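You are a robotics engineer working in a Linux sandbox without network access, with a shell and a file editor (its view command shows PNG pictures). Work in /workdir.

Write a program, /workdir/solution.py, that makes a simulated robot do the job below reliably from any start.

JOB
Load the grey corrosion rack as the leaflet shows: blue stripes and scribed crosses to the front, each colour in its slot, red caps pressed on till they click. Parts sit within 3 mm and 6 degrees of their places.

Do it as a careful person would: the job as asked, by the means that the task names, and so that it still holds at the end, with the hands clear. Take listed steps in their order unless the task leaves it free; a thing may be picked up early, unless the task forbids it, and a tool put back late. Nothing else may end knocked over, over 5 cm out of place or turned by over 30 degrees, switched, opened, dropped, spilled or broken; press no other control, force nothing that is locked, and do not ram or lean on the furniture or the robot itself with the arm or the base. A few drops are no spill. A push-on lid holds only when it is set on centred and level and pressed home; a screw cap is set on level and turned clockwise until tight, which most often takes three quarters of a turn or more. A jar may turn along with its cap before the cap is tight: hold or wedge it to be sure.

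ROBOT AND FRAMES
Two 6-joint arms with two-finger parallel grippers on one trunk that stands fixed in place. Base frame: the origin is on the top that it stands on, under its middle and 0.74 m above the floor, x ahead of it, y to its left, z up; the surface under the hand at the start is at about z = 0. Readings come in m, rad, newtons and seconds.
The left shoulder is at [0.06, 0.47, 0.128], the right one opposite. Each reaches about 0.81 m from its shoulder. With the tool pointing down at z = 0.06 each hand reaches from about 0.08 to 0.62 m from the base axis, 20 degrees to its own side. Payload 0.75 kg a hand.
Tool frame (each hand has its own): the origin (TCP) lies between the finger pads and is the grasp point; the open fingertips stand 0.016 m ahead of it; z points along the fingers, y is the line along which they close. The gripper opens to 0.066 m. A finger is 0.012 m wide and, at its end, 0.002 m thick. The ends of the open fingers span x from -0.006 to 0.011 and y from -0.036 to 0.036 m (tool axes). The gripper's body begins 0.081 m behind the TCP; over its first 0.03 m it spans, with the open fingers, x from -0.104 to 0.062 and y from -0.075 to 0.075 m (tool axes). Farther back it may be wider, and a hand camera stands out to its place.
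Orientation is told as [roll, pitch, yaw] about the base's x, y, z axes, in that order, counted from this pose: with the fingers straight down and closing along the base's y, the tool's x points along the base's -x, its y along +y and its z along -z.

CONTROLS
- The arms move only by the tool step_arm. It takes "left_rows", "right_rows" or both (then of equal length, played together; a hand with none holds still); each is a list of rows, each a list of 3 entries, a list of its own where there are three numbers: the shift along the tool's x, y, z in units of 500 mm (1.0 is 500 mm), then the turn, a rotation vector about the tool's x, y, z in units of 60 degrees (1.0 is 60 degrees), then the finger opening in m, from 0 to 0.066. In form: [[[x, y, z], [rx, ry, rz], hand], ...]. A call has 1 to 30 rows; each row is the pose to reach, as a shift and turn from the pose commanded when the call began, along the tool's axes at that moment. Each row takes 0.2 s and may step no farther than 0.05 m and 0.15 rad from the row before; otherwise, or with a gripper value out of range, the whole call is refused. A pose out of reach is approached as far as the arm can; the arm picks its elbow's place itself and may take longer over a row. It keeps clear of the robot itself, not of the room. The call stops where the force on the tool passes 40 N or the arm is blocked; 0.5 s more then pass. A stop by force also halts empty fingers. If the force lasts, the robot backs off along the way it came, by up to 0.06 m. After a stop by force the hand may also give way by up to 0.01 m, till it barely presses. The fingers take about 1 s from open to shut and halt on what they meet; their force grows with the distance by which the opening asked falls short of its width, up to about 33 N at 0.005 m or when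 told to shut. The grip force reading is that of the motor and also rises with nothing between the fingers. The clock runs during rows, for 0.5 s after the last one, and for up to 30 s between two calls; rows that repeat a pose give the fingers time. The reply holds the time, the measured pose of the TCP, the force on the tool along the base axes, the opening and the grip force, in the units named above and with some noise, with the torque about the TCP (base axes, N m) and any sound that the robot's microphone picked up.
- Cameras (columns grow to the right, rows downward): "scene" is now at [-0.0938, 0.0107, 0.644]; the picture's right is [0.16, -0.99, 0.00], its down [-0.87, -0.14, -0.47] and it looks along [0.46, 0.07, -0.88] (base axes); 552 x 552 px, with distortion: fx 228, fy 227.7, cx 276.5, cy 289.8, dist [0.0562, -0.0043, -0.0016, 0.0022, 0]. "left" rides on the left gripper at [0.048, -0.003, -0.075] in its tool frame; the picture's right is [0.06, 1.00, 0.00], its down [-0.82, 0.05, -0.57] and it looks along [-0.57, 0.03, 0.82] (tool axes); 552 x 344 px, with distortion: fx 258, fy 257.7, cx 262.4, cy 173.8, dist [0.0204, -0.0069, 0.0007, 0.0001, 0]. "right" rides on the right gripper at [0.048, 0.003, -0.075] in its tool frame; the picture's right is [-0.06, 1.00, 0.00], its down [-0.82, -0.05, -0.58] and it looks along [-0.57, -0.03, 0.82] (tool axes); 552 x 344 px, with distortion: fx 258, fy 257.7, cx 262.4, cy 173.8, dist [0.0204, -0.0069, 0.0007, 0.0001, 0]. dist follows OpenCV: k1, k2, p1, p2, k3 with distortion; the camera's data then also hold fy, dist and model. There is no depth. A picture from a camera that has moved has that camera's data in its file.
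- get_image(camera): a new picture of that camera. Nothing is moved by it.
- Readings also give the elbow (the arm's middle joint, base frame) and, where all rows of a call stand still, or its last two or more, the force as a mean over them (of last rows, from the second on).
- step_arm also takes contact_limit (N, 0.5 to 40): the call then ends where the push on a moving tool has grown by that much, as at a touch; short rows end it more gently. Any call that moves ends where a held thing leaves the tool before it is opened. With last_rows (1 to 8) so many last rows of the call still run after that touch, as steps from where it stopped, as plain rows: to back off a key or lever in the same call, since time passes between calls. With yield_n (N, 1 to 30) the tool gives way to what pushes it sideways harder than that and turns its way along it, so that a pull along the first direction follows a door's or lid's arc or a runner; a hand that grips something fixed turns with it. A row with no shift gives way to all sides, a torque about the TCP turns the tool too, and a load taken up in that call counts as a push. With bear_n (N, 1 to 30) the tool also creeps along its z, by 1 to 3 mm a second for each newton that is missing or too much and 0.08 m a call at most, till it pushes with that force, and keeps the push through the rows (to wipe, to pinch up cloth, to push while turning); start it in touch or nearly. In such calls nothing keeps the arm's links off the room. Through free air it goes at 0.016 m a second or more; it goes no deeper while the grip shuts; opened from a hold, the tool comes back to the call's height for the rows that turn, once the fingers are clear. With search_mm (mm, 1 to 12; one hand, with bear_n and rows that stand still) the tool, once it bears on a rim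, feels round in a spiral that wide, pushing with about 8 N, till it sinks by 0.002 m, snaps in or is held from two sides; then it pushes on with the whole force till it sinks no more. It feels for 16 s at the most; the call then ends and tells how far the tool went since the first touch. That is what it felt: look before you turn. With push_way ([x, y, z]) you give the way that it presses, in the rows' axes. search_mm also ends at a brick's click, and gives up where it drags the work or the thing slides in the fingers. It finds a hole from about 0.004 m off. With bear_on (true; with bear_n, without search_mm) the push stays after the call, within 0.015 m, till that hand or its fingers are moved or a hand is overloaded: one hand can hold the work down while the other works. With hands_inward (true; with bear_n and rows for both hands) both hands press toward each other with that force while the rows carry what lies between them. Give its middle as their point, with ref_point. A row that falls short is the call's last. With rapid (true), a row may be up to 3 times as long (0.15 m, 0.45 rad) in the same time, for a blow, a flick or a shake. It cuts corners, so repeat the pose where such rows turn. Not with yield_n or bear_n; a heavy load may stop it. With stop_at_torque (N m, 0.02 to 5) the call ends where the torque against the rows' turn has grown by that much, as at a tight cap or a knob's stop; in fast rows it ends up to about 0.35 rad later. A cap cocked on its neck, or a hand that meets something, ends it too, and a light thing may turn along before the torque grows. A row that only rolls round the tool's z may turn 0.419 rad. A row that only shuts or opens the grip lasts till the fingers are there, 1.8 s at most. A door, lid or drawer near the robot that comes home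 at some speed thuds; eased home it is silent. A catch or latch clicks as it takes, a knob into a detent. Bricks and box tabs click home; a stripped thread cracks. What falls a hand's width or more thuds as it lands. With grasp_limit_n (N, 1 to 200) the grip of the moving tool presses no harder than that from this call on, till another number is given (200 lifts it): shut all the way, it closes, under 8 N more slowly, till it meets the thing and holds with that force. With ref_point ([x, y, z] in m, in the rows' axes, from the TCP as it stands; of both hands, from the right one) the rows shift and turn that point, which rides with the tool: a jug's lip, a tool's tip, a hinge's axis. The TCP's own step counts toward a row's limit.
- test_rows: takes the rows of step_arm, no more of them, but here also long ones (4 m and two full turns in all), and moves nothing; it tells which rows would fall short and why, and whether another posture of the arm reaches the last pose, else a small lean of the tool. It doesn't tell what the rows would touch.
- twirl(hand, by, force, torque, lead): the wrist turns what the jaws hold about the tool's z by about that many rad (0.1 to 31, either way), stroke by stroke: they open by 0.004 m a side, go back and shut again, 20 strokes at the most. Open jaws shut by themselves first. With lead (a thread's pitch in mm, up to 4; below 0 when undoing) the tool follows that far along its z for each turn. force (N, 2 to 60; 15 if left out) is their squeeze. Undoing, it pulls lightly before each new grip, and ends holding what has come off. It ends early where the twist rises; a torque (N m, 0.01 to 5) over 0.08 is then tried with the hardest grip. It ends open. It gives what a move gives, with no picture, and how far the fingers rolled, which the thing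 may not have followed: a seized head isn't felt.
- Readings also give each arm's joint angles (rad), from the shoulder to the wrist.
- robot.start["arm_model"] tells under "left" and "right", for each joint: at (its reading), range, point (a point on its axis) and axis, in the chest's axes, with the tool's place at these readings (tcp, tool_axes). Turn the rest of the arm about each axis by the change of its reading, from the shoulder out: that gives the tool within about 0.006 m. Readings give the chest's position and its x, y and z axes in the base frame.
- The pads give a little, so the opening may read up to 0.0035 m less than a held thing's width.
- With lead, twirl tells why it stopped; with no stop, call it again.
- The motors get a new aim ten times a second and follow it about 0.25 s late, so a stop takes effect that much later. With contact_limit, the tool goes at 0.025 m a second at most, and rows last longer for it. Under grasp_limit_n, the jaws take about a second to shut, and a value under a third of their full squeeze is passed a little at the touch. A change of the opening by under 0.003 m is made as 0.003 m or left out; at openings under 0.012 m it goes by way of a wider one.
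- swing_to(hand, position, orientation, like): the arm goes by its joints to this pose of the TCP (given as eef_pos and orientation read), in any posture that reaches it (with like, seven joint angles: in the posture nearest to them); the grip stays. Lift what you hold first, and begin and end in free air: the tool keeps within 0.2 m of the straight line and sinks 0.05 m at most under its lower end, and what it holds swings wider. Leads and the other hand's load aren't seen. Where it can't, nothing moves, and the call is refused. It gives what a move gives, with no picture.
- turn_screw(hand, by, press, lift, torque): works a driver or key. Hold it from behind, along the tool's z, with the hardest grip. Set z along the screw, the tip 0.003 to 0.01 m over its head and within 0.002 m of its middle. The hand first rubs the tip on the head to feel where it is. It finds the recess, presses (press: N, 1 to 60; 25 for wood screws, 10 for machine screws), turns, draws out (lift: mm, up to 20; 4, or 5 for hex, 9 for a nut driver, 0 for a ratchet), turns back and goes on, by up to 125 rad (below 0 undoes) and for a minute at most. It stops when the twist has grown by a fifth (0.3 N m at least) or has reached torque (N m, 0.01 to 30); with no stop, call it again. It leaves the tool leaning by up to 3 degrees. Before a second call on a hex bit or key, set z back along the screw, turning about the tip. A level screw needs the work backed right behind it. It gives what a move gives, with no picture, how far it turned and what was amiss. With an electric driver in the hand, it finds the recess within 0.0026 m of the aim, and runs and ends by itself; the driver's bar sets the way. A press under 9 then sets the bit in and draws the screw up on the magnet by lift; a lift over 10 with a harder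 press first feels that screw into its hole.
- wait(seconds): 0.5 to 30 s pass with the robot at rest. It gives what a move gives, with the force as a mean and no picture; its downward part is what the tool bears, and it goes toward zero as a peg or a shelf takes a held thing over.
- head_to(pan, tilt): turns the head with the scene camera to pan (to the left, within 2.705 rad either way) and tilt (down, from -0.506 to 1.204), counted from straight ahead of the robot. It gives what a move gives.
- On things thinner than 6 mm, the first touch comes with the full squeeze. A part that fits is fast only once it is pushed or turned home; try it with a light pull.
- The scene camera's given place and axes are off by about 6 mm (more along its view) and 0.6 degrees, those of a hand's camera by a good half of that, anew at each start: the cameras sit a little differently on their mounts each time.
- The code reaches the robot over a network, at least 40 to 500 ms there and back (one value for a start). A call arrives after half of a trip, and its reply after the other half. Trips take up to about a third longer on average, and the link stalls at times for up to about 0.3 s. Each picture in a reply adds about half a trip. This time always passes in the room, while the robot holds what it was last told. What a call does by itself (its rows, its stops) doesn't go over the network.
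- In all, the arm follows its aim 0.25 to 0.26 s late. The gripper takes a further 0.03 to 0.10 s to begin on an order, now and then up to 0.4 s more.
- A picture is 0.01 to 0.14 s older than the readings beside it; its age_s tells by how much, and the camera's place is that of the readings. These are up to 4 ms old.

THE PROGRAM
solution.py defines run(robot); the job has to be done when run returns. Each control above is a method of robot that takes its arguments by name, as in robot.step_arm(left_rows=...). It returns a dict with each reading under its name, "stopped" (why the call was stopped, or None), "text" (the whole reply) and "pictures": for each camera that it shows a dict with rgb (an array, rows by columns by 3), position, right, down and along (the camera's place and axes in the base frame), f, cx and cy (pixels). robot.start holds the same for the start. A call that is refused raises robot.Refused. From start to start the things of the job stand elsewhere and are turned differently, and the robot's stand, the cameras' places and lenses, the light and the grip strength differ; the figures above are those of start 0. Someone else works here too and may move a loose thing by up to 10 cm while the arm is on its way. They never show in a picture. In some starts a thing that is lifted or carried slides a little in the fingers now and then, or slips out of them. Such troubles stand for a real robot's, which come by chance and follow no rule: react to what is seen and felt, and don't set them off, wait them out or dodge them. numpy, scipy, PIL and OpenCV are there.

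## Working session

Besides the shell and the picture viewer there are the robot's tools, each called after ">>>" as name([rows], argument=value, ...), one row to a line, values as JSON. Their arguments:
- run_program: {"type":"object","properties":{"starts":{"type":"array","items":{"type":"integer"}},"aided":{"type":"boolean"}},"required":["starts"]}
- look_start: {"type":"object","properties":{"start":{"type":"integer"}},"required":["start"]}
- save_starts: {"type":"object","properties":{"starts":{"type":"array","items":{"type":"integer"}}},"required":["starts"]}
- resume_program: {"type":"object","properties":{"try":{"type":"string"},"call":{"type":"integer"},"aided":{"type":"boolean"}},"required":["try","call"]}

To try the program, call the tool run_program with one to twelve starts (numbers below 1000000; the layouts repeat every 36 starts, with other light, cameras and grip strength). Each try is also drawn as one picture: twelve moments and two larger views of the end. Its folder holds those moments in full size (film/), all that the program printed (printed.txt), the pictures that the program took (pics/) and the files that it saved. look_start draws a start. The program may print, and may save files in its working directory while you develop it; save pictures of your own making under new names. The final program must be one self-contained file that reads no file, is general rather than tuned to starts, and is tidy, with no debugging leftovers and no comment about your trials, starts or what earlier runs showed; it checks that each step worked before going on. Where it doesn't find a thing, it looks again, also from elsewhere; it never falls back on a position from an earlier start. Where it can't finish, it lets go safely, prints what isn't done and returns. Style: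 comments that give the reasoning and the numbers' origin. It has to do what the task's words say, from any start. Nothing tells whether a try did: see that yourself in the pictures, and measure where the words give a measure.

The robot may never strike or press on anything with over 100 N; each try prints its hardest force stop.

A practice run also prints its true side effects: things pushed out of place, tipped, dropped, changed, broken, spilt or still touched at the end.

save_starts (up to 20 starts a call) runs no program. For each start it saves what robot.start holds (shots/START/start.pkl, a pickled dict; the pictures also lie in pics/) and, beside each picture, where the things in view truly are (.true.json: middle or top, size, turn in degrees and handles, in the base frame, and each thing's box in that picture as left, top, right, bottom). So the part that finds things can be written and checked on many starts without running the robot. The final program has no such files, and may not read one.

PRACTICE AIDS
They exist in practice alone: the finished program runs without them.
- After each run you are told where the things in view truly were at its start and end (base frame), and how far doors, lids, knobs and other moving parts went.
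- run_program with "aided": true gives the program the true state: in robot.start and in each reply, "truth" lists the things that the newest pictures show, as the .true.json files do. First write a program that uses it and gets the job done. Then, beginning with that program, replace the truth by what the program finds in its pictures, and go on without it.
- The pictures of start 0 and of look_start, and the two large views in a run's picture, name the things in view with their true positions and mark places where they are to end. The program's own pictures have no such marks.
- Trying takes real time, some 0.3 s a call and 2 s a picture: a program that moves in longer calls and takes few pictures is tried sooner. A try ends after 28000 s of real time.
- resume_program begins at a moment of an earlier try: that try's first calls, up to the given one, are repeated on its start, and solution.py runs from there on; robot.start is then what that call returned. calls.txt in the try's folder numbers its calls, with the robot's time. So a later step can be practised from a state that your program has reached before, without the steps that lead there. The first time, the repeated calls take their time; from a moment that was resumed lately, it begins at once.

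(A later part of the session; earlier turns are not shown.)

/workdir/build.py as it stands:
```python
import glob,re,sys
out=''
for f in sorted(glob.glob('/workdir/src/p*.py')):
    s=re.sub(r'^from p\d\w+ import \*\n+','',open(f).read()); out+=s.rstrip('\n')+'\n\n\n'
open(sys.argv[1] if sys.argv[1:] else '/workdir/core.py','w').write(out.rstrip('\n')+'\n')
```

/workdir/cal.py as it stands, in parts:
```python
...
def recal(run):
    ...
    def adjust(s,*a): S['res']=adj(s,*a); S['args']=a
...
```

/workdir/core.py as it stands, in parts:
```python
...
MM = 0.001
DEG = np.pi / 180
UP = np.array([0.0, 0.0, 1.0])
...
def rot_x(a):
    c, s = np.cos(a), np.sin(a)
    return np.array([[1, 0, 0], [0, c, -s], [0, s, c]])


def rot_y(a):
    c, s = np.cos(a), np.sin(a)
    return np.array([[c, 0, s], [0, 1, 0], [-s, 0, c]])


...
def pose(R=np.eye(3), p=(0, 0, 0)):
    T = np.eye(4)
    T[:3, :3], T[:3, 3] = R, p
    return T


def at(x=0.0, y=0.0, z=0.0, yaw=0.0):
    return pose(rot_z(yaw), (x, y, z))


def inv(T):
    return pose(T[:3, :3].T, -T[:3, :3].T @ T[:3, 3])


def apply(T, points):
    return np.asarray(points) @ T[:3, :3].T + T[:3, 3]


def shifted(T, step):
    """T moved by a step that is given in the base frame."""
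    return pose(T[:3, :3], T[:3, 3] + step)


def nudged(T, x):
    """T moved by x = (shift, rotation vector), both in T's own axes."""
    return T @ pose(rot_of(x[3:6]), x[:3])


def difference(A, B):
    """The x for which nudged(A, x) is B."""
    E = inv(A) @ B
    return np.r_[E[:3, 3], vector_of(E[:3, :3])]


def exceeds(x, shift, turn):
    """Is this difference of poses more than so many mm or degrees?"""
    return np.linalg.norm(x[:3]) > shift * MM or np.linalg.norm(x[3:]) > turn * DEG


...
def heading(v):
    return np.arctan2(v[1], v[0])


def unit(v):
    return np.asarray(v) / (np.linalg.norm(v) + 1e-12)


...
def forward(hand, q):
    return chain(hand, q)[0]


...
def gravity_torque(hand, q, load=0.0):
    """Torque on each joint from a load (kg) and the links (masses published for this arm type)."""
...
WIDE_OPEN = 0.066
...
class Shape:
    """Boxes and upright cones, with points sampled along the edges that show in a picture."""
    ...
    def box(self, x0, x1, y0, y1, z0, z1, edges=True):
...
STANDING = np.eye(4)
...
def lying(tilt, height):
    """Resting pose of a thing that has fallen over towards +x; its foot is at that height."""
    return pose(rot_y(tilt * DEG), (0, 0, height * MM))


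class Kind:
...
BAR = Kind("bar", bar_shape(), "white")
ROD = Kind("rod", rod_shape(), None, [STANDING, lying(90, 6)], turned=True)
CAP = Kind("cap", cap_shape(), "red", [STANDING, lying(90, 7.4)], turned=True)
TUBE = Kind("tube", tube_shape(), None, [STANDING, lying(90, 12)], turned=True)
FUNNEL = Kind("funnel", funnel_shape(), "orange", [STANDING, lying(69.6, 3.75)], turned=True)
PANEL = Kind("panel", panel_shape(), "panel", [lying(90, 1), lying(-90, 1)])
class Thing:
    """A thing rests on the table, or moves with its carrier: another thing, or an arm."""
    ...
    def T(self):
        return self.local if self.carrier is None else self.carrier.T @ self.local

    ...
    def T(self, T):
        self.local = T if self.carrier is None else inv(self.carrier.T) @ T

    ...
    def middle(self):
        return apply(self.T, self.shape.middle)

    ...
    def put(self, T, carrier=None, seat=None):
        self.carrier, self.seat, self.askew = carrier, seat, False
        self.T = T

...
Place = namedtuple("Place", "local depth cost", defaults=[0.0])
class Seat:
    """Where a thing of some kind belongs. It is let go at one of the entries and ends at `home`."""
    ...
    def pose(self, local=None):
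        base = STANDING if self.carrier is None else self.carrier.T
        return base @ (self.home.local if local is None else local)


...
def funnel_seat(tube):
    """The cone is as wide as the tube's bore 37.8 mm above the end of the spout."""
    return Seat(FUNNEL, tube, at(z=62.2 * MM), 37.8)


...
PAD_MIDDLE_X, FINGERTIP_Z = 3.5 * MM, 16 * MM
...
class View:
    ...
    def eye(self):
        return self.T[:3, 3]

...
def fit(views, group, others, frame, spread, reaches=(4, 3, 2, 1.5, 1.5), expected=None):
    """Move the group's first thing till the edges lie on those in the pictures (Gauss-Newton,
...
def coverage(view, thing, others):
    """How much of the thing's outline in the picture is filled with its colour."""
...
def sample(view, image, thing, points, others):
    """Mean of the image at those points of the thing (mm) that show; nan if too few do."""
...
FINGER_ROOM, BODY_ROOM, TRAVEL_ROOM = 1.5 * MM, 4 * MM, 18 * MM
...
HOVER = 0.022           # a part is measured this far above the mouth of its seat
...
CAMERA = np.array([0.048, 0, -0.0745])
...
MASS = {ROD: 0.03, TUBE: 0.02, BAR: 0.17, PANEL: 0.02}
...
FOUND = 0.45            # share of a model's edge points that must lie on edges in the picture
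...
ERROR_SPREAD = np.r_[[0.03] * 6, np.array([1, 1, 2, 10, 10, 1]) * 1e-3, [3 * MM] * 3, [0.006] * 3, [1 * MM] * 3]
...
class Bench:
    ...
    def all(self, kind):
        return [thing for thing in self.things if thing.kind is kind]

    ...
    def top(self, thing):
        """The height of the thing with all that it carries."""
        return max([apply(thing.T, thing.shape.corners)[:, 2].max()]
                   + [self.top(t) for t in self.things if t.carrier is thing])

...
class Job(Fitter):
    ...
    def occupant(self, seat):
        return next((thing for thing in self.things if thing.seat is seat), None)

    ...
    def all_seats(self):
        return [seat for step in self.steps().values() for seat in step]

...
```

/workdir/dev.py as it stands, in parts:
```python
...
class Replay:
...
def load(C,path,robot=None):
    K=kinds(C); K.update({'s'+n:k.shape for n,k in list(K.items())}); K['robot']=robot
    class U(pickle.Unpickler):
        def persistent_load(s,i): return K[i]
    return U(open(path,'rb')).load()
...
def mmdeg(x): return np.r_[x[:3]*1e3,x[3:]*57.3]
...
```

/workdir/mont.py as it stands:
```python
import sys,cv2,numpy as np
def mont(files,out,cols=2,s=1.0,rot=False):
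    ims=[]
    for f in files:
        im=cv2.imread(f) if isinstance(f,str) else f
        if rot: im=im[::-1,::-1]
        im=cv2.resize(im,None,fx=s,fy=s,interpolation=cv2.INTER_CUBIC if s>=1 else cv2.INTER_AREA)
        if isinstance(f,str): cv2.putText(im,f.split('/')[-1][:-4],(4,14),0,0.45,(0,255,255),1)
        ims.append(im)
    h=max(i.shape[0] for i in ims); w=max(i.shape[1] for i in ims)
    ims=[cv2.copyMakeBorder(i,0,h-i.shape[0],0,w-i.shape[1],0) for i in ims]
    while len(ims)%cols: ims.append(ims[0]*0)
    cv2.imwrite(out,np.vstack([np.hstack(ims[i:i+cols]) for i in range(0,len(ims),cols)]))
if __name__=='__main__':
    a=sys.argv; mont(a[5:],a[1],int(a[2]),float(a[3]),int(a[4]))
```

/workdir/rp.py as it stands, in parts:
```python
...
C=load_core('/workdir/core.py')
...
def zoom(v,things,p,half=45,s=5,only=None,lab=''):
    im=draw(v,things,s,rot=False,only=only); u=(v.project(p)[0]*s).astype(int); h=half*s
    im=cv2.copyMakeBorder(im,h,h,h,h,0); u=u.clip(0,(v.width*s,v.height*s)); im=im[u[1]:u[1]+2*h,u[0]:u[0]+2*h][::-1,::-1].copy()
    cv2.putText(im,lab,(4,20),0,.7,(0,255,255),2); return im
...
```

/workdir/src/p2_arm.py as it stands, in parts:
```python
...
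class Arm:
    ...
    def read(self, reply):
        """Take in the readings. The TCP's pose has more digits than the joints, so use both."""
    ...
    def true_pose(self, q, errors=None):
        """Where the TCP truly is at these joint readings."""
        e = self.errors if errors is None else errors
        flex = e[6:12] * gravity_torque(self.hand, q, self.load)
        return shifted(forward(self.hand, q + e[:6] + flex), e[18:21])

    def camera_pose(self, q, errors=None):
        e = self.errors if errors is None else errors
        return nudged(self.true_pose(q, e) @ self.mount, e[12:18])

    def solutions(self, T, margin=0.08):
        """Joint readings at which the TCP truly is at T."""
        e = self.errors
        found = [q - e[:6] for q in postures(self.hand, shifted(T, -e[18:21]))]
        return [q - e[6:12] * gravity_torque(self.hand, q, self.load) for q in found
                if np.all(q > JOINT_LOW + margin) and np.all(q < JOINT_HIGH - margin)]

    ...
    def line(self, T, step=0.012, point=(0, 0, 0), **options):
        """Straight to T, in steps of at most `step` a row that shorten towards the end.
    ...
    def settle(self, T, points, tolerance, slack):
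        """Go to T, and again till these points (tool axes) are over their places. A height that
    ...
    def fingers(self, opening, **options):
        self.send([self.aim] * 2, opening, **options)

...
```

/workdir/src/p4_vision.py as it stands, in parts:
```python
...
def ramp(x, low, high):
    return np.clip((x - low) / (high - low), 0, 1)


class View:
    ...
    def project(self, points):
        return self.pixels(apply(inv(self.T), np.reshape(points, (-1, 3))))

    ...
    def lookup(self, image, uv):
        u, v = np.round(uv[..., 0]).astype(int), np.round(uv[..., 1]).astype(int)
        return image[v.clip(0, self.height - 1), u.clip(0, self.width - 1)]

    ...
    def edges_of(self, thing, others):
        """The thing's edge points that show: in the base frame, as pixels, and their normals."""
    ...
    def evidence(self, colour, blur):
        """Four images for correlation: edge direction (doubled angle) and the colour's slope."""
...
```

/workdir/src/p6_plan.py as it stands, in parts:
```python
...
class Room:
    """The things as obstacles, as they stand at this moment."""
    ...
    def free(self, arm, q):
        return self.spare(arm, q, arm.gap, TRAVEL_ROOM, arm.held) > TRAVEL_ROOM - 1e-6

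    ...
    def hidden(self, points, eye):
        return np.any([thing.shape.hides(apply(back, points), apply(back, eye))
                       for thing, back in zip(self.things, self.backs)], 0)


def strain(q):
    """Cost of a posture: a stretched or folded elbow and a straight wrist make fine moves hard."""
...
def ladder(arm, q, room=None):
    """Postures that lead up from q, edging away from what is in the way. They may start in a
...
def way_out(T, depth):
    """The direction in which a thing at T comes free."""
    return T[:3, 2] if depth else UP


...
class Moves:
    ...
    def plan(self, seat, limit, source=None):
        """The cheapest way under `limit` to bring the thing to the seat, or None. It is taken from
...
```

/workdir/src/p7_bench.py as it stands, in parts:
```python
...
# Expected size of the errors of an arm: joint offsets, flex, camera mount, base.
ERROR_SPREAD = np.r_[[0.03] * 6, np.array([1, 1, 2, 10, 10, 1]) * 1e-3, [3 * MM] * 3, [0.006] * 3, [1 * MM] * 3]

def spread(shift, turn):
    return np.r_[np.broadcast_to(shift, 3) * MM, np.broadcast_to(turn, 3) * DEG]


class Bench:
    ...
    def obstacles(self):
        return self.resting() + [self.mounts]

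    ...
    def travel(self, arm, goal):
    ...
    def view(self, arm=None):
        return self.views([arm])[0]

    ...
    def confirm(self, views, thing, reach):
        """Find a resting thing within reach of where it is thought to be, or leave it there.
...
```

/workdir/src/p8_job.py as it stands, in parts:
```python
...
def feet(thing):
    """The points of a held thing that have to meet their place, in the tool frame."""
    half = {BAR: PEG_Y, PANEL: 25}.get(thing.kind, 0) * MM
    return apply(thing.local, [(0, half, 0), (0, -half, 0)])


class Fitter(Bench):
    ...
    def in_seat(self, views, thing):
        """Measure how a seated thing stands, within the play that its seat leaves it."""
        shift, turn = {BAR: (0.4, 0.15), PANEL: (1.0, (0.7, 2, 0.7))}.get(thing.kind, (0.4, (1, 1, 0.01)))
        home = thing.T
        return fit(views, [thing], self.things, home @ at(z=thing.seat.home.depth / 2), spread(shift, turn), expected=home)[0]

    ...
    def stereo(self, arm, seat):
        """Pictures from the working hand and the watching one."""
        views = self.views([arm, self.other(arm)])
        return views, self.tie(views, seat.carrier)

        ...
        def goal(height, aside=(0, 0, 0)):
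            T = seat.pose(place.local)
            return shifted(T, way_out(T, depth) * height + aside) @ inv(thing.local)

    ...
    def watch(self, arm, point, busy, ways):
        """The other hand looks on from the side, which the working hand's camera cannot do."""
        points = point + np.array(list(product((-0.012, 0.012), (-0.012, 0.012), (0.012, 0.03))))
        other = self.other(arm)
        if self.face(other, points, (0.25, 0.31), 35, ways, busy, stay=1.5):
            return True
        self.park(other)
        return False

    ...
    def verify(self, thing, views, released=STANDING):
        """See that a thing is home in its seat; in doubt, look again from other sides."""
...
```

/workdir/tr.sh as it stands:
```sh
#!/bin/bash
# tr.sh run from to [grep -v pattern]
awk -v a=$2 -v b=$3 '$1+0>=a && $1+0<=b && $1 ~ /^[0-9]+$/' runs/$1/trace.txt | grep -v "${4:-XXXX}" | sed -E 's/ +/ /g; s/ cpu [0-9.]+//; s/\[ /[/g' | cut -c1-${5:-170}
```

View /workdir/v/a.png

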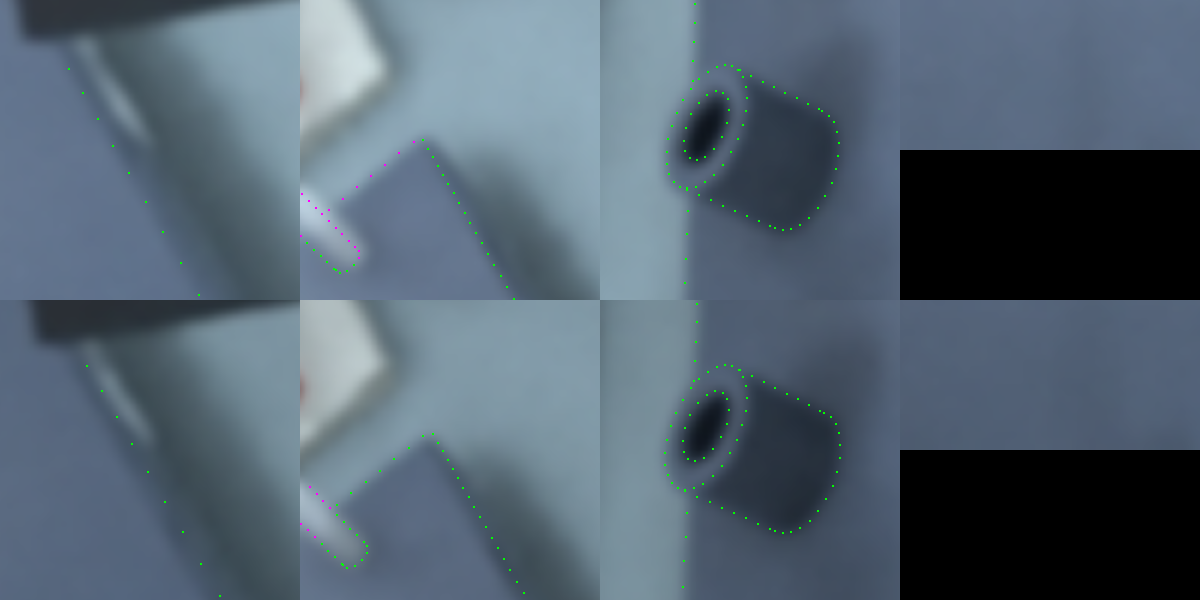

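```bash
cd /workdir && cat > t.py <<'E'
from cal import *
sp0=C.ERROR_SPREAD.copy()
def resight(j,arm,q,v,reaches,sp):
    rack=j.rack; T0=rack.T; v.T=arm.camera_pose(q)
    share,inf=C.fit([v],[rack],j.things,T0,sp,reaches); seen=C.inv(v.T)@rack.T; rack.T=T0
    err=np.linalg.inv(inf+np.eye(6))+np.diag(C.spread(.25,.06)**2)
    return (arm,q,seen,np.linalg.cholesky(np.linalg.inv(err)).T),share
def score(j,run):
    out=[]
    for s in pickle.load(open(f'v/sight_{run}.pkl','rb'))[14:]:
        arm=[a for a in j.arms if a.hand==s['hand']][0]; W=np.linalg.cholesky(np.linalg.inv(np.linalg.inv(s['inf']+np.eye(6))+np.diag(C.spread(.25,.06)**2))).T
        d=C.difference(arm.camera_pose(s['q'])@s['seen'],j.rack.T); out.append(np.sqrt(((W@d)**2).mean()))
    return np.median(out).round(2)
for run in sys.argv[1:]:
    j,j0,sight,V=recal(run); T0=j.rack.T
    for b in (1,.3):
      C.ERROR_SPREAD[18:]=b*1e-3; s2=sight
      for it in range(3):
        res=C.Bench.adjust(j,s2,T0)
        print(run,b,it,'rms',np.sqrt((res**2).mean()).round(2),'test',score(j,run),j.rack.T[:2,3]*1e3,[np.r_[a.errors[12:15],a.errors[18:]]*1e3 for a in j.arms]) if it!=1 else 0
        s2=[resight(j,arm,q,v,(2,1.5,1.5),C.spread(3,1))[0] for arm in V for q,v in V[arm]]
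E
python t.py 020_start4 020_start5 020_start6 020_start7 | sed 's/array//g; s/  */ /g'; python - <<'E'
import json,glob
for s in (4,5,6,7):
    t=json.load(open(glob.glob(f'/workdir/shots/{s}/pics/*scene*.true.json')[0])); print([x for x in (t if isinstance(t,list) else t['things']) if 'rack' in json.dumps(x)][:1])
E
```

```text
020_start4 1 0 rms 2.34 test 1.75 [ 360.69 -104.46] [([ 1.34, 3.9 , 1.45, -0.02, -1.63, 1.31]), ([-1.6 , 1.77, 0.46, 0.02, 1.63, 1. ])]
020_start4 1 2 rms 1.25 test 1.8 [ 360.71 -105.08] [([ 1.54, 3.84, 1.63, -0.02, -1.27, 1.81]), ([-1.96, 1.48, 0.77, 0.02, 1.27, 1.1 ])]
020_start4 0.3 0 rms 2.39 test 1.97 [ 360.13 -104.74] [([ 1.5 , 4.24, 1.5 , -0. , -0.31, 0.24]), ([-1.62, 2.02, 0.33, 0. , 0.31, 0.21])]
020_start4 0.3 2 rms 1.4 test 2.04 [ 360.21 -105.19] [([ 1.7 , 4.29, 1.44, -0. , -0.27, 0.29]), ([-2. , 1.79, 0.59, 0. , 0.27, 0.22])]
020_start5 1 0 rms 1.03 test 1.55 [361.84 95.34] [([-1.22, 0.35, 0.48, -0.01, 0.61, 0.49]), ([-2. , 3.81, 4.9 , 0.01, -0.61, 0.68])]
020_start5 1 2 rms 0.84 test 1.56 [361.95 94.99] [([-0.97, 0.44, 0.3 , -0.01, 0.77, 0.3 ]), ([-2.03, 3.84, 4.83, 0.01, -0.77, 0.64])]
020_start5 0.3 0 rms 1.06 test 1.57 [361.85 95.27] [([-1.19, 0.5 , 0.19, -0. , 0.09, 0.07]), ([-2.06, 4.01, 4.5 , 0. , -0.09, 0.08])]
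020_start5 0.3 2 rms 0.87 test 1.6 [362.02 94.87] [([-0.94, 0.54, 0.07, -0. , 0.13, 0.03]), ([-2.11, 4.04, 4.37, 0. , -0.13, 0.06])]
020_start6 1 0 rms 0.97 test 1.01 [360.08 -2.3 ] [([-3.75, 2.07, -0.85, 0.04, -0.16, 1.19]), ([ 2.34, -1.17, -0.12, -0.04, 0.16, -0.32])]
020_start6 1 2 rms 0.58 test 1.19 [359.82 -2.48] [([-3.76, 2.07, -0.85, 0.04, -0.16, 1.18]), ([ 2.06, -1.43, 0.02, -0.04, 0.16, -0.21])]
020_start6 0.3 0 rms 1.0 test 1.11 [359.93 -1.97] [([-3.84, 2.4 , -1.26, 0. , -0.06, 0.22]), ([ 2.38, -1.3 , 0.06, -0. , 0.06, -0.03])]
020_start6 0.3 2 rms 0.61 test 1.26 [359.67 -2.17] [([-3.85, 2.4 , -1.25, 0. , -0.07, 0.22]), ([ 2.1 , -1.52, 0.17, -0. , 0.07, -0.02])]
020_start7 1 0 rms 1.85 test 2.24 [ 358.82 -108.87] [([ 0.73, 2.4 , -0.42, -0.03, -2.16, 1.3 ]), ([-2.65, 2.05, 2.37, 0.04, 2.16, 2.5 ])]
020_start7 1 2 rms 0.97 test 2.24 [ 358.48 -108.62] [([ 0.79, 2.22, -0.33, -0.03, -2.26, 1.16]), ([-2.95, 1.85, 2.66, 0.04, 2.26, 2.37])]
020_start7 0.3 0 rms 2.09 test 2.43 [ 357.88 -109.09] [([ 0.64, 2.73, -0.21, -0. , -0.44, 0.29]), ([-2.6 , 2.74, 1.66, 0. , 0.44, 0.42])]
020_start7 0.3 2 rms 1.29 test 2.34 [ 357.52 -108.84] [([ 0.69, 2.53, 0.01, -0. , -0.47, 0.27]), ([-2.98, 2.55, 2.09, 0. , 0.47, 0.42])]
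[]
[]
[]
[]
```

```bash
cd /workdir && cat > t.py <<'E'
from rp import *
np.set_printoptions(precision=1)
for run in sys.argv[1:]:
  S=pickle.load(open(f'v/sight_{run}.pkl','rb'))
  for s in S:
    s['W']=np.linalg.cholesky(np.linalg.inv(np.linalg.inv(s['inf']+np.eye(6))+np.diag(C.spread(.25,.06)**2))).T
    s['g']=C.gravity_torque(s['hand'],s['q'])
  for h in ('left','right'):
    Sh=[s for s in S if s['hand']==h]; e0=Sh[-1]['err']
    Sh=[s for k,s in enumerate(Sh) if all(abs(s['q']-t['q']).max()>.1 for t in Sh[:k])]
    def m(s,e,sc=0,X=np.eye(4)):
        seen=s['seen'].copy(); seen[:3,3]*=1+sc
        return s['W']@C.difference(C.nudged(C.shifted(C.forward(h,s['q']+e[:6]+e[6:12]*s['g']),e[18:21])@s['mount'],e[12:18])@seen,s['rack']@X)
    sp=C.ERROR_SPREAD.copy(); sp[18:]=.003
    r0=np.array([m(s,e0) for s in Sh]); J=np.array([[(m(s,e0+d*1e-3)-r)*1e3 for d in np.diag(sp)] for s,r in zip(Sh,r0)]).transpose(0,2,1)
    Js=np.array([[m(s,e0,.01)-r] for s,r in zip(Sh,r0)]).transpose(0,2,1)
    Jr=np.array([[m(s,e0,0,C.nudged(np.eye(4),d))-r for d in np.diag(C.spread(1,.2))[3:5]] for s,r in zip(Sh,r0)]).transpose(0,2,1)
    def solve(X):
        A=np.concatenate([J,X],2); A=A.reshape(-1,A.shape[2]); x0=np.r_[e0/sp,np.zeros(A.shape[1]-21)]; w=np.ones(len(A))
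        for _ in range(5):
            H=(A.T*w)@A+np.eye(len(x0)); x=np.linalg.solve(H,-(A.T*w)@r0.ravel()-x0); res=r0.ravel()+A@x; w=np.repeat(1/(1+(res.reshape(-1,6)**2).mean(1)/2),6)
        return f'{np.median(np.sqrt((res.reshape(-1,6)**2).mean(1))):.2f} {x[21:]} +-{np.sqrt(np.diag(np.linalg.inv(H)))[21:]} base {(e0+x[:21]*sp)[18:]*1e3}'
    print(run,h,solve(Js[...,:0]),'|',solve(Js),'|',solve(Jr))
E
python t.py 020_start4 020_start5 020_start6 020_start7 | sed 's/  */ /g'
```

```text
020_start4 left 1.33 [] +-[] base [-0.4 -3.6 1.2] | 1.31 [0.1] +-[0.2] base [-0.4 -3.5 1.4] | 1.14 [-0.8 1. ] +-[0.6 0.5] base [ 0.8 -2.9 -0. ]
020_start4 right 1.59 [] +-[] base [-0.9 4.4 0.6] | 1.55 [-0.2] +-[0.2] base [-0.8 4.6 0.4] | 1.60 [ 0.2 -0.1] +-[0.5 0.5] base [-1. 4.3 0.2]
020_start5 left 1.18 [] +-[] base [-2.5 0.8 0.9] | 1.18 [0.1] +-[0.2] base [-2.6 1. 1. ] | 0.67 [ 0.7 -1.8] +-[0.6 0.5] base [-3.6 -0.4 0.9]
020_start5 right 1.09 [] +-[] base [-1.6 -0.9 1.1] | 1.00 [-0.3] +-[0.1] base [-1.4 -0.3 0.6] | 1.14 [0.2 0.3] +-[0.6 0.4] base [-1.4 -1.1 1. ]
020_start6 left 0.63 [] +-[] base [1.4 0.2 2.4] | 0.60 [0.1] +-[0.2] base [1.4 0.2 2.4] | 0.62 [-0.1 0.1] +-[0.6 0.5] base [1.6 0.3 2.2]
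020_start6 right 0.92 [] +-[] base [-0. -0. -0.1] | 0.95 [-0.3] +-[0.2] base [-0.1 0.3 -0.2] | 0.92 [ 0.1 -0.4] +-[0.5 0.4] base [-0.3 -0. -0.7]
020_start7 left 1.04 [] +-[] base [ 0.3 -4.5 0.6] | 1.01 [0.1] +-[0.1] base [ 0.3 -4.4 0.7] | 0.89 [-0.3 0.9] +-[0.6 0.5] base [ 1.5 -4.3 0.5]
020_start7 right 1.61 [] +-[] base [1.5 1.3 4.1] | 1.63 [-0.2] +-[0.2] base [1.5 1.5 3.9] | 1.63 [1. 0.4] +-[0.5 0.4] base [1.8 0.4 3.1]
```

```bash
cd /workdir && sed -i 's/\[0.006\] \* 3, \[1 \* MM\] \* 3\]/[0.006] * 3, [1.5 * MM] * 3]/' src/p7*.py && python build.py && cat > t.py <<'E'
from cal import *
ims=[]
def tips(h=33):
    sh=C.Shape(1.5).box(0,1,0,1,15,16,edges=False)
    for y in (h,-h):
        sh.line((-1,y,16),(8,y,16)).line((8.8,y,15),(13,y,0)).line((-1.8,y,15),(-7,y,0))
    return C.Kind('tips',sh,'black')
K=tips()
for run in ['020_start4','020_start5','020_start6','020_start7']:
  j,j0,sight,V=recal(run); C.Bench.adjust(j,sight,j.rack.T)
  for arm in j.arms:
    vs=[v for q,v in V[arm]]
    for v in vs: v.T=C.nudged(arm.mount,arm.errors[12:18]); v.free[:]=True; v.limbs=[]
    t=C.Thing(K,np.eye(4)); s,inf=C.fit(vs,[t],[],C.at(z=.012),C.spread(3,(.01,.01,.01)),(6,4,3,2,1.5,1.5))
    print(run,arm.hand,f'{s:.2f}',mmdeg(C.difference(C.at(z=.012),t.T@C.at(z=.012))))
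    if run[-1] in '46' and arm.hand=='left':
        v=copy.copy(vs[0]) if 0 else vs[0]; e=np.mean([np.sqrt((x.dx**2+x.dy**2).mean(-1)) for x in vs],0); v.rgb=np.dstack([np.clip(e*14,0,255)]*3)
        ims.append(np.hstack([zoom(v,[t],np.array([.004,s*.038,.002]),45,6) for s in (1,-1)]))
cv2.imwrite('v/a.png',np.vstack(ims))
E
python t.py
```

```text
020_start4 left 0.64 [ 0.51  0.44 -0.86 -0.   -0.    0.  ]
020_start4 right 0.70 [ 0.62  0.65 -0.37  0.   -0.   -0.  ]
020_start5 left 0.67 [ 0.38 -0.41 -0.17 -0.   -0.    0.  ]
020_start5 right 0.67 [ 0.54  0.23 -1.45 -0.   -0.    0.  ]
020_start6 left 0.64 [ 0.43 -0.16 -0.2  -0.   -0.    0.  ]
020_start6 right 0.63 [ 0.6   0.47 -1.39  0.   -0.   -0.  ]
020_start7 left 0.70 [ 0.4   0.26 -0.19 -0.   -0.    0.  ]
020_start7 right 0.70 [ 0.13  0.06 -0.6   0.   -0.   -0.  ]
```

View /workdir/v/a.png

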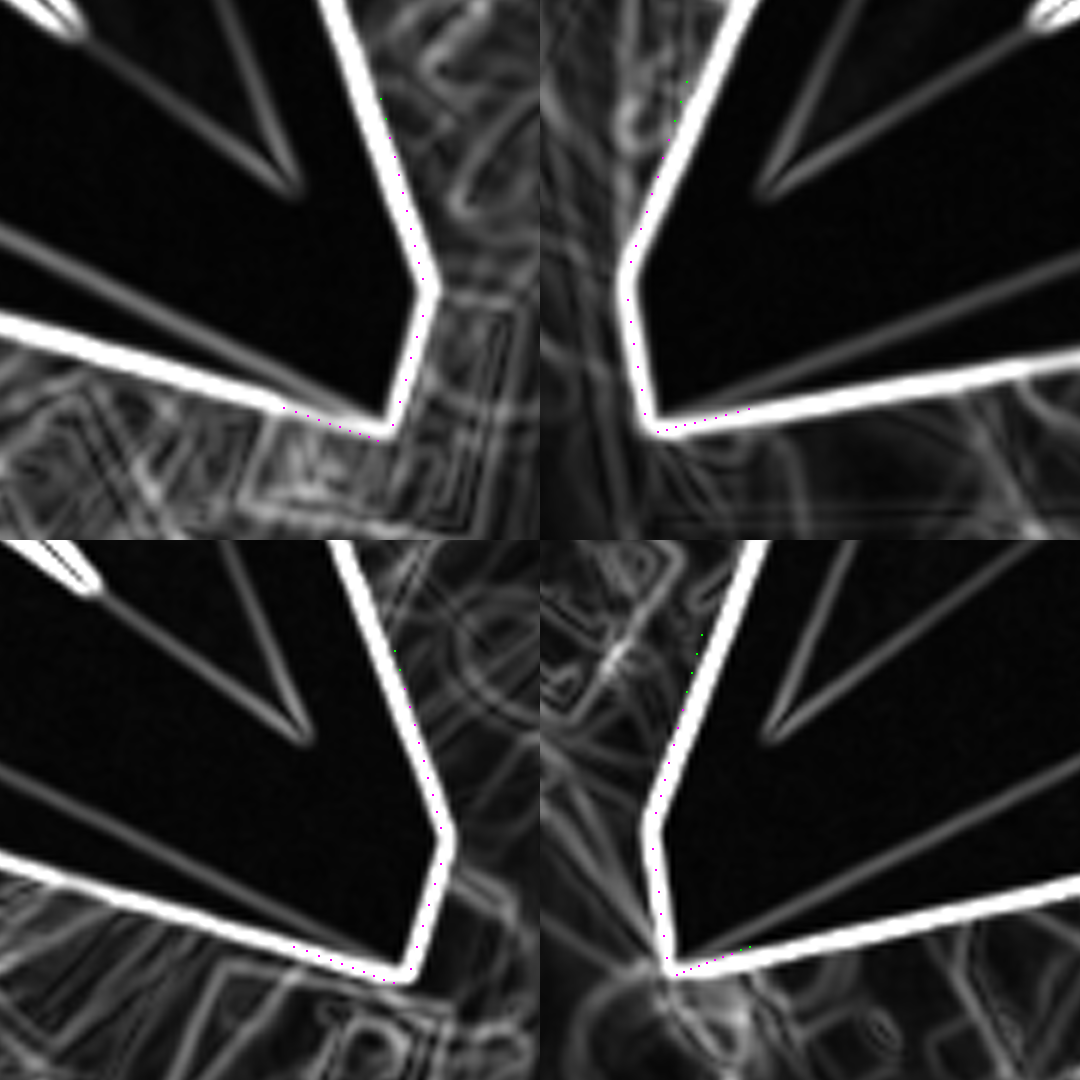

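```bash
cd /workdir; for r in 020_start4 020_start6; do n=$(grep "panel panel is not" runs/$r/trace.txt | head -1 | awk '{print $1}'); ./tr.sh $r $((n-22)) $((n)) 'fit\|line' 120; done; grep -h "fit tube 2v\|fit rod 2v" runs/020*/trace.txt | awk '{print $4,$6}' | sort | awk '{a[$1]=a[$1]" "$2} END{for(k in a) print k,a[k]}' | cut -c1-300
```

```text
 317 530 measure_held -> False
 319 532 fingers 49 -> 48.7
 322 534 sits bar 0.92 askew False [0.1 -0.2 0.2 0.1 -0.2 -0. ]
 322 534 verify bar -> None
 323 537 fingers 66 -> 65.7
 325 541 inspect stand -> True
 329 547 inspect black panel -> True
 335 554 inspect panel panel -> False
 335 554 choose the panel panel is not where it was
 335 554 PRINT Trying again, as the panel panel is not where it was.
 335 554 RECOVER
rod  0.21 0.24 0.27 0.40 0.40 0.41 0.42 0.43 0.45 0.46 0.46 0.46 0.46 0.48 0.48 0.48 0.49 0.50 0.52 0.52 0.52 0.52 0.53 0.55 0.56 0.56 0.56 0.58 0.58 0.58 0.59 0.59 0.59 0.59 0.60 0.60 0.60 0.62 0.62 0.63 0.63 0.63 0.63 0.63 0.63 0.64 0.64 0.64 0.64 0.64 0.64 0.65 0.65 0.65 0.65 0.65 0.65 0.66 0.66 
tube  0.12 0.19 0.21 0.23 0.23 0.24 0.24 0.25 0.27 0.27 0.29 0.30 0.31 0.31 0.32 0.33 0.33 0.33 0.35 0.35 0.35 0.41 0.41 0.42 0.42 0.43 0.43 0.43 0.44 0.44 0.45 0.45 0.46 0.46 0.46 0.46 0.46 0.46 0.46 0.46 0.47 0.47 0.47 0.48 0.48 0.48 0.48 0.49 0.49 0.50 0.50 0.50 0.50 0.50 0.50 0.50 0.51 0.51 0.51
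```

```bash
cd /workdir && ./tr.sh 020_start4 323 336 'line' 120; cat ovz.py | head -20; python ovz.py 020_start4 2 0.55 331 333 335 325
```

```text
 328 586 fit rack 2v 0.78 [0.1 0.3 -0.1 -0. -0. 0. ]
 328 586 fit rack 1v 0.48 [0.1 0. 0.2 -0. 0. -0. ]
 328 586 fit rack 1v 0.84 [0.1 -0.1 0. -0. -0. -0. ]
 328 586 fit bar 2v 0.74 [-0.1 0.6 -0.1 -0.2 -0. -0.1]
 328 586 fit bar 2v 0.74 [-0. 0.6 0. -0.3 -0.1 -0.1]
 328 586 measure_held -> False
 330 590 fingers 49 -> 48.6
 333 592 fit rack 2v 0.78 [-0.6 0.3 0.5 0.1 -0.1 0.2]
 333 592 fit rack 1v 0.72 [0.2 0. -0.2 0. 0. -0.1]
 333 592 fit rack 1v 0.84 [0.5 0.1 0.3 0. -0.1 0.1]
 333 592 fit bar 2v 0.85 [-0.1 -0.1 0.2 0. -0.2 -0.1]
 333 592 fit bar 2v 0.84 [0.6 1.1 -1.2 0. -0.2 -0.2]
 333 592 sits bar 0.85 askew False [-0.1 -0.1 0.2 0. -0.2 -0.1]
 333 592 verify bar -> None
 333 592 choose 
 333 592 MOVE left bar [403. 312. -0.] -> [289. -102. 24.] cost 2.4 (g0.7 pick 0.8 put 0.9) slant 20 cam low open 49 dep
 335 597 fingers 49 -> 48.6
"""Zoomed overlays from a run: python ovz.py run kind zoom call[:kind] ... (crop round the thing of that kind nearest to the held/last moved)"""
import sys,cv2,numpy as np
from mont import mont
run=sys.argv[1]; cols=int(sys.argv[2]); s=float(sys.argv[3]); ims=[]
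for a in sys.argv[4:]:
    n,*box=a.split(','); im=cv2.imread(f'runs/{run}/ov/{int(n):04d}.jpg')
    if box: x,y,w,h=map(int,box); im=im[y:y+h,x:x+w].copy()
    cv2.putText(im,n,(4,im.shape[0]-8),0,.8,(0,255,255),2); ims.append(im)
mont(ims,'v/a.png',cols,s)[ WARN:0@0.012] global loadsave.cpp:275 findDecoder imread_('runs/020_start4/ov/0331.jpg'): can't open/read file: check file path/integrity
Traceback (most recent call last):
  File "/workdir/ovz.py", line 8, in <module>
    cv2.putText(im,n,(4,im.shape[0]-8),0,.8,(0,255,255),2); ims.append(im)
                        ^^^^^^^^
AttributeError: 'NoneType' object has no attribute 'shape'
```

```bash
cd /workdir && python ovz.py 020_start6 2 0.5 325 331 333 335
```

```text
(no output)
```

View /workdir/v/a.png

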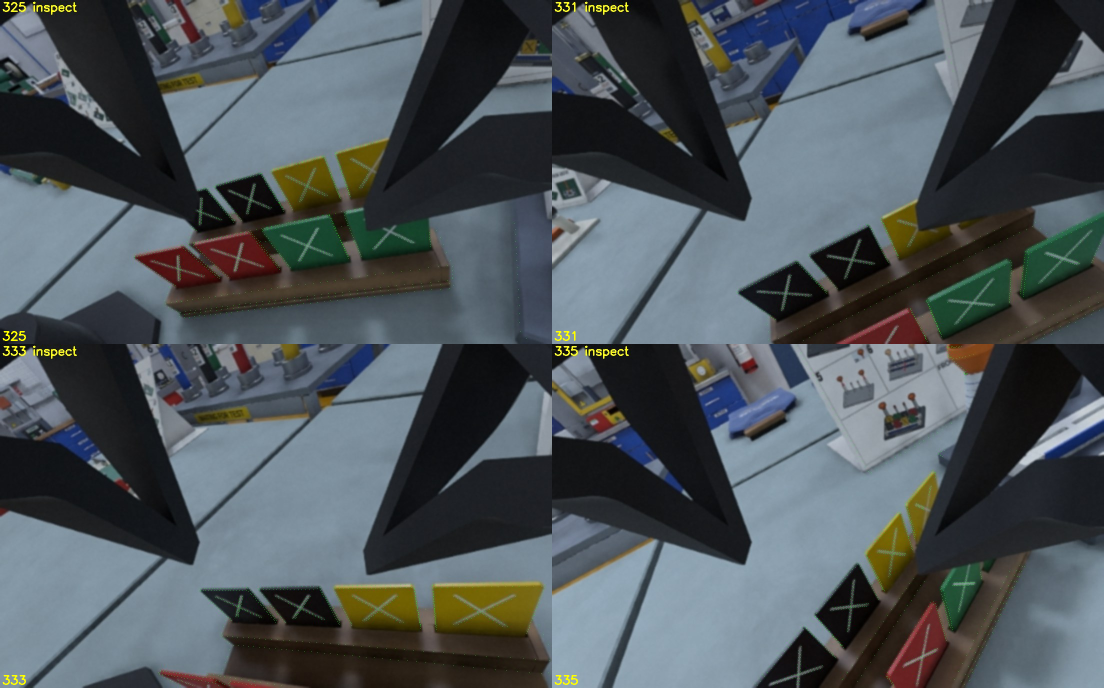

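```bash
cd /workdir && cat > t.py <<'E'
from rp import *
import re,collections
np.set_printoptions(precision=2)
D=collections.defaultdict(list)
plain=[(y,z) for y,z in C.product((-4,0,4),(60,65,70))]+list(C.product((-20,-16,16,20),(42,45,48)))
for run in ['020_start4','020_start5','020_start6','020_start7']:
    tr=open(f'runs/{run}/trace.txt').read(); ks=[int(x) for x in re.findall(r'^ *(\d+) +\d+ +(?:inspect (?:stand|\w+ panel)|look_again \w+ panel)',tr,re.M)]
    for k in ks[:8]:
        cks=sorted(int(f[-8:-4]) for f in glob.glob(f'runs/{run}/ck*.pkl')); nxt=[c for c in cks if c>=k]
        if not nxt: continue
        r=Replay(f'runs/{run}',k-1); j,_=load(C,f'runs/{run}/ck{nxt[0]:04d}.pkl',r)
        if r.L[k][0]!='get_image': continue
        for a in j.arms: a.mount=None
        h=r.L[k][1]['camera']; v=j.view([a for a in j.arms if a.hand==h][0]); tab=j.table_colour[h]
        for p in j.all(C.PANEL):
            if p.carrier is j.stand:
                x=np.sign(C.apply(C.inv(p.T),v.eye)[0]); m=C.sample(v,v.rgb,p,[(x,y,z) for y,z in plain],j.things)
                if np.ndim(m) and abs(C.unit(v.eye-p.middle)@p.T[:3,0])>.25:
                    l=np.log((m+4)/(tab+4)); D[p.colour].append([l[0]-l[1],l[1]-l[2],np.log((m.sum()+12)/(tab.sum()+12))])
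for c,x in D.items(): print(c,len(x),np.percentile(x,[0,10,50,90,100],axis=0).T.tolist().__repr__()[:0],*np.percentile(x,[0,10,50,90,100],axis=0).T)
E
python t.py
```

```text
black 23  [0.04 0.15 0.24 0.31 0.37] [-0.04 -0.03  0.    0.06  0.13] [-2.34 -2.13 -1.92 -1.67 -1.45]
yellow 24  [0.24 0.24 0.26 0.3  0.31] [1.29 1.5  2.01 2.59 2.7 ] [-0.87 -0.73 -0.64 -0.51 -0.48]
red 12  [1.03 1.09 1.19 1.37 1.52] [0.04 0.05 0.06 0.09 0.1 ] [-1.11 -1.08 -0.91 -0.76 -0.67]
green 16  [-0.87 -0.83 -0.75 -0.6  -0.47] [0.36 0.4  0.43 0.48 0.49] [-1.02 -1.02 -0.91 -0.79 -0.72]
panel 3  [0.29 0.29 0.31 0.31 0.31] [0.03 0.03 0.05 0.06 0.06] [-2.23 -2.23 -2.21 -1.96 -1.9 ]
```

```bash
cd /workdir && python pa.py <<'E'
@@ 4
ramp(-np.hypot(u, v), -0.35, -0.2)
====
ramp(-np.hypot(u, v), -0.55, -0.4)
@@ 1
from scipy.spatial.transform import Rotation
====
from scipy.ndimage import maximum_filter
from scipy.spatial.transform import Rotation
@@ 4
def fit(views, group, others, frame, spread, reaches=(4, 3, 2, 1.5, 1.5), expected=None):
====
def sweep(views, thing, others, pads, count=3):
    """The few poses of a held thing that fit the pictures best, of all to which it can slide
    (10 mm) and swing between the pads. The steps move no point of it by more than 2 mm."""
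    extent = np.linalg.norm(apply(inv(pads) @ thing.T, thing.shape.corners), axis=1).max()
    swings, slides = np.arange(-12, 13) * min(2 * MM / extent, 3 * DEG), np.arange(-5, 6) * 2 * MM
    moves = np.array([pose(rot_y(a), (x, 0, z)) for a, x, z in product(swings, slides, slides)])
    moves, score = pads @ moves @ inv(pads), np.zeros(len(moves))
    for view in views:
        points, _, normals = view.edges_of(thing, others)
        every = len(points) // 150 + 1
        points, (nx, ny) = points[::every], normals[::every].T
        moved = points @ moves[:, :3, :3].transpose(0, 2, 1) + moves[:, None, :3, 3]
        blur = int(1.5 + 0.5 * MM * view.focal[0] / np.linalg.norm(thing.middle - view.eye))
        found = view.lookup(view.evidence(None, blur), view.project(moved).reshape(len(moves), -1, 2))
        score += (found[..., 0] @ (nx * nx - ny * ny) + found[..., 1] @ (2 * nx * ny)) / (len(points) + 20)
    peaks = np.flatnonzero(maximum_filter(score.reshape(len(swings), len(slides), -1), 3).ravel() == score)
    return [moves[k] @ thing.T for k in peaks[np.argsort(-score[peaks])[:count]]]


def fit(views, group, others, frame, spread, reaches=(4, 3, 2, 1.5, 1.5), expected=None):
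@@ 3
        self.swivel = swivel        # how far it may be turned from facing the robot, degrees
====
        self.swivel = swivel        # how far it may be turned from facing the robot, degrees

    def either_way(self, T):
        """The pose T and, if the two ends are much alike, that with the ends exchanged."""
        alike = self in (ROD, CAP, TUBE)
        return [T] + [T @ pose(rot_x(np.pi), 2 * self.shape.middle)] * alike
@@ 3
    return Seat(FUNNEL, tube, at(z=62.2 * MM), 37.8)
====
    return Seat(FUNNEL, tube, at(z=61.6 * MM), 38.4, entries=[Place(at(z=62.2 * MM), 37.8 * MM)])
@@ 3
    """The cone is as wide as the tube's bore 37.8 mm above the end of the spout."""
====
    """The cone is as wide as the tube's bore 38.4 mm above the end of the spout. It is let go a
    little higher, as it would wedge if it were pressed in."""
@@ 5
        for _, T in sorted(trials, key=lambda trial: -trial[0])[:4]:
====
        best = [T for _, T in sorted(trials, key=lambda trial: -trial[0])[:4]]
        for T in best + kind.either_way(best[0])[1:] * (not upright):
@@ 2
        self.mount = None                   # the camera's nominal pose in the tool frame
====
        self.mount = None                   # the camera's nominal pose in the tool frame
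        self.tied = np.eye(4)               # error of the tool's pose when the held thing was measured
@@ 6
def viewpoints(arm, point, distances, tilts, spins=(0,)):
====
def blind(points):
    """Which points (tool frame) are outside the hand camera's picture or behind the open fingers."""
    x, y, z = (points - CAMERA).T
    down, aside = np.arctan2(-x, z), np.arctan2(np.abs(y), np.hypot(x, z))
    return (down < 3 * DEG) | (aside > 42 * DEG) | (down > 22 * DEG) & (aside > 15 * DEG)


def viewpoints(arm, point, distances, tilts, spins=(0,)):
@@ 7
        best, limit = None, np.inf
        for cost, q, eye in sorted(ranked, key=lambda option: option[0]):
...
    # ---- pictures
====
        best, limit, opening = None, np.inf, arm.gap if arm.held else WIDE_OPEN
        for cost, q, eye in sorted(ranked, key=lambda option: option[0]):
            if cost >= limit:
                break
            if room.spare(arm, q, opening, TRAVEL_ROOM + 5 * MM, arm.held) > TRAVEL_ROOM:
                cost += 10 * (sight.hidden(points, eye) | blind(apply(inv(arm.true_pose(q)), points))).mean()
                best, limit = (q, cost) if cost < limit else (best, limit)
        if best is not None:
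            self.travel(arm, best)
            if arm.gap < opening - 4 * MM:
                arm.fingers(opening)
        return best is not None

@@ 7
        if not arm.held and arm.gap < WIDE_OPEN - 5 * MM and self.room(arm).spare(arm, arm.q, WIDE_OPEN, 1 * MM) > 0:
            arm.fingers(WIDE_OPEN)
        for turn in (0, 0.7, -0.7):
====
        for turn in (0, 0.7, -0.7):
@@ 8
        arm.held, arm.grasp, arm.load = thing, grasp, MASS.get(thing.kind, 0.0)
====
        arm.held, arm.grasp, arm.load, arm.tied = thing, grasp, MASS.get(thing.kind, 0.0), STANDING
@@ 8
        if not self.confirm([view], thing, 10 * MM):
            return False
        fit([view], [thing], self.things, at(*thing.middle), spread((3, 3, 0.7), (0.3, 0.3, 5)), (2, 1.5))
        return True
====
        if not self.confirm([view], thing, 10 * MM):
            return False
        results = []
        for thing.T in thing.kind.either_way(thing.T) if abs(thing.T[2, 2]) < 0.9 else [thing.T]:
            share = fit([view], [thing], self.things, at(*thing.middle), spread((3, 3, 0.7), (0.3, 0.3, 5)))[0]
            results.append((share, thing.T))
        thing.T = max(results, key=lambda result: result[0])[1]
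        return True
@@ 8
    def measure_held(self, arm, seat, slides):
...
    def insert(self, arm, seat, place):
====
    def measure_held(self, arm, seat):
        """Find the seat and the held thing anew. The thing may have slid or swung between the pads,
        but that has to show clearly. Returns whether it has."""
        views, correction = self.stereo(arm, seat)
        carrier = seat.carrier
        if carrier and carrier.seat and self.in_seat(views, carrier) < FOUND - 0.2 and carrier.kind is not BAR:
            self.verify(carrier, views)
        thing, frame = arm.held, correction @ arm.T
        thing.T = expected = frame @ inv(arm.tied) @ thing.local
        guesses = sweep(views, thing, self.things, frame @ at(PAD_MIDDLE_X, 0, 8 * MM))
        results = [(FOUND - 0.1, False, expected)]
        for thing.T in guesses + thing.kind.either_way(expected):
            near = expected if thing.T[:3, 2] @ expected[:3, 2] > 0 else thing.T
            share = fit(views, [thing], self.things, frame, spread((3, 0.6, 3), (0.7, 4, 0.7)), expected=near)[0]
            moved = exceeds(difference(expected, thing.T), 4, 5)
            results.append((share - 0.08 * moved, moved, thing.T))
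        _, moved, thing.T = max(results, key=lambda result: result[0])
        arm.tied = inv(arm.T) @ frame
        return moved

    def slot_entry(self, arm, T):
        """A slot is only 2 mm longer than a panel. So the panel is canted and dips one corner in,
        well inside the slot's end, then slides till that corner bears on the end; levelled from
        there, the other corner cannot miss. T: the panel's pose with its foot in the slot's mouth.
        Returns the tool's poses on this way, if there is room for them."""
        room, local, ways = Room(self.obstacles()), arm.held.local, []
        for end in (1, -1):
            corner = at(y=end * 25 * MM)
            poses = [T @ at(0, -end * inward * MM, height * MM) @ corner @ pose(rot_x(-end * 6 * DEG))
                     @ inv(corner) @ inv(local) for inward, height in ((3, 5.5), (3, -3), (-2.5, -5.5))]
            found = [q for tool in poses[1:] for q in arm.solutions(tool, 0.05) if np.abs(q - arm.q).max() < 0.7]
            if len(found) == 2 and strain(found[1]) < np.inf:
                spare = min(room.spare(arm, q, arm.gap, 5 * MM) for q in found)
                ways += [(strain(found[1]) - spare / (2 * MM), poses)] * bool(spare > 0)
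        return min(ways, key=lambda way: way[0], default=(0, []))[1]

@@ 8
            self.measure_held(arm, seat, (5, 10, -5))
====
            self.measure_held(arm, seat)
@@ 8
            arm.settle(goal(depth + 5.5 * MM, aside), feet(thing), tolerance, 2.5 * MM)
====
            entry = self.slot_entry(arm, goal(depth, aside) @ thing.local) if thing.kind is PANEL else []
            above, *dips = entry or [goal(depth + 5.5 * MM, aside)]
            arm.settle(above, feet(thing), tolerance, 2.5 * MM)
            for T in dips:
                arm.line(T, 3 * MM, middle)
@@ 8
                        not self.measure_held(arm, seat, (-5, -10))
====
                        not self.measure_held(arm, seat)
@@ 8
    def watch(self, arm, point, busy, ways):
...
        other = self.other(arm)
====
    def watch(self, arm, points, busy, ways):
        """The other hand looks on from the side, which the working hand's camera cannot do."""
@@ 8
        mouth = T[:3, 3] + way_out(T, place.depth) * place.depth
====
        # To be seen: the seat's mouth, and the lower half of the part as it hovers above that.
        mouth = shifted(T, way_out(T, place.depth) * place.depth)
        width, height = thing.shape.corners[:, 1].max(), HOVER + thing.shape.middle[2]
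        sights = apply(mouth, list(product((-0.01, 0.01), (-width, width), (0.008, HOVER, height))))
@@ 8
        watching = self.watch(arm, mouth, busy + [plan.put.q], ways)
====
        watching = self.watch(arm, sights, busy + [plan.put.q], ways)
@@ 8
            self.watch(arm, mouth, [plan.put.q], ways)
====
            self.watch(arm, sights, [plan.put.q], ways)
@@ 8
        self.watch(arm, top() - UP * 0.03, ladder(arm, q)[::-3] + [q], heading(R[:, 1]) + np.array([0, np.pi]))
====
        sights = top() + np.array(list(product((-0.012, 0.012), (-0.012, 0.012), (-0.02, 0))))
        self.watch(arm, sights, ladder(arm, q)[::-3] + [q], heading(R[:, 1]) + np.array([0, np.pi]))
@@ 8
            if max(coverage(view, thing, self.things) for view in views) < 0.25:
                share = 0.0
            # The job allows 3 mm and 6 degrees; the measurement is good to about a fifth of that.
            askew = exceeds(difference(home @ at(*thing.shape.middle), thing.T @ at(*thing.shape.middle)), 2.6, 5)
====
            if thing.kind in VIVID and max(coverage(view, thing, self.things) for view in views) < 0.25:
                share = 0.0
            # The job allows 3 mm and 6 degrees. A thing cannot lie deeper than its seat lets it.
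            off = difference(home @ at(*thing.shape.middle), thing.T @ at(*thing.shape.middle))
            off[2] = max(off[2], 0)
            askew = exceeds(off, 2.9, 5.7)
@@ 7
thing.kind in (CAP, FUNNEL, PANEL) and coverage
====
thing.kind in VIVID and coverage
@@ 3
class Thing:
====
VIVID = (CAP, FUNNEL, PANEL)        # kinds that have to show their colour to count as seen


class Thing:
@@ 3
lying(-90, 1)])


VIVID
====
lying(-90, 1)])
VIVID
@@ 9
        free = [t for t in self.all(seat.kind) if t.seat not in earlier and not any(o.carrier is t for o in self.things)]
====
        free = [t for t in self.all(seat.kind) if t.seat not in earlier and not self.carries(t)]
        if seat.kind in (CAP, FUNNEL):
            # Pulled off again, a cap or a funnel takes its rod or tube along.
            free, later = [t for t in free if t.seat not in later], []
@@ 9
    def done(self, seat):
====
    def carries(self, thing):
        return any(other.carrier is thing for other in self.things)

    def done(self, seat):
@@ 9
        for seat in filter(self.done, self.all_seats()):
            self.verify(self.occupant(seat), views)
====
        # A part that carries others is hidden by them, but is in its place if they are.
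        for thing in map(self.occupant, filter(self.done, self.all_seats())):
            if not self.carries(thing):
                self.verify(thing, views)
@@ dev.py
    for n in ('look_again','measure_held','verify',
====
    sw=C.sweep
    for n in ('look_again','measure_held','verify',
E
sed -i '/    sw=C.sweep/d' dev.py; grep -n "def watch" -A8 src/p8*.py
```

```text
180:    def watch(self, arm, points, busy, ways):
181-        """The other hand looks on from the side, which the working hand's camera cannot do."""
182-        other = self.other(arm)
183-        if self.face(other, points, (0.25, 0.31), 35, ways, busy, stay=1.5):
184-            return True
185-        self.park(other)
186-        return False
187-
188-    def carry_out(self, plan):
```

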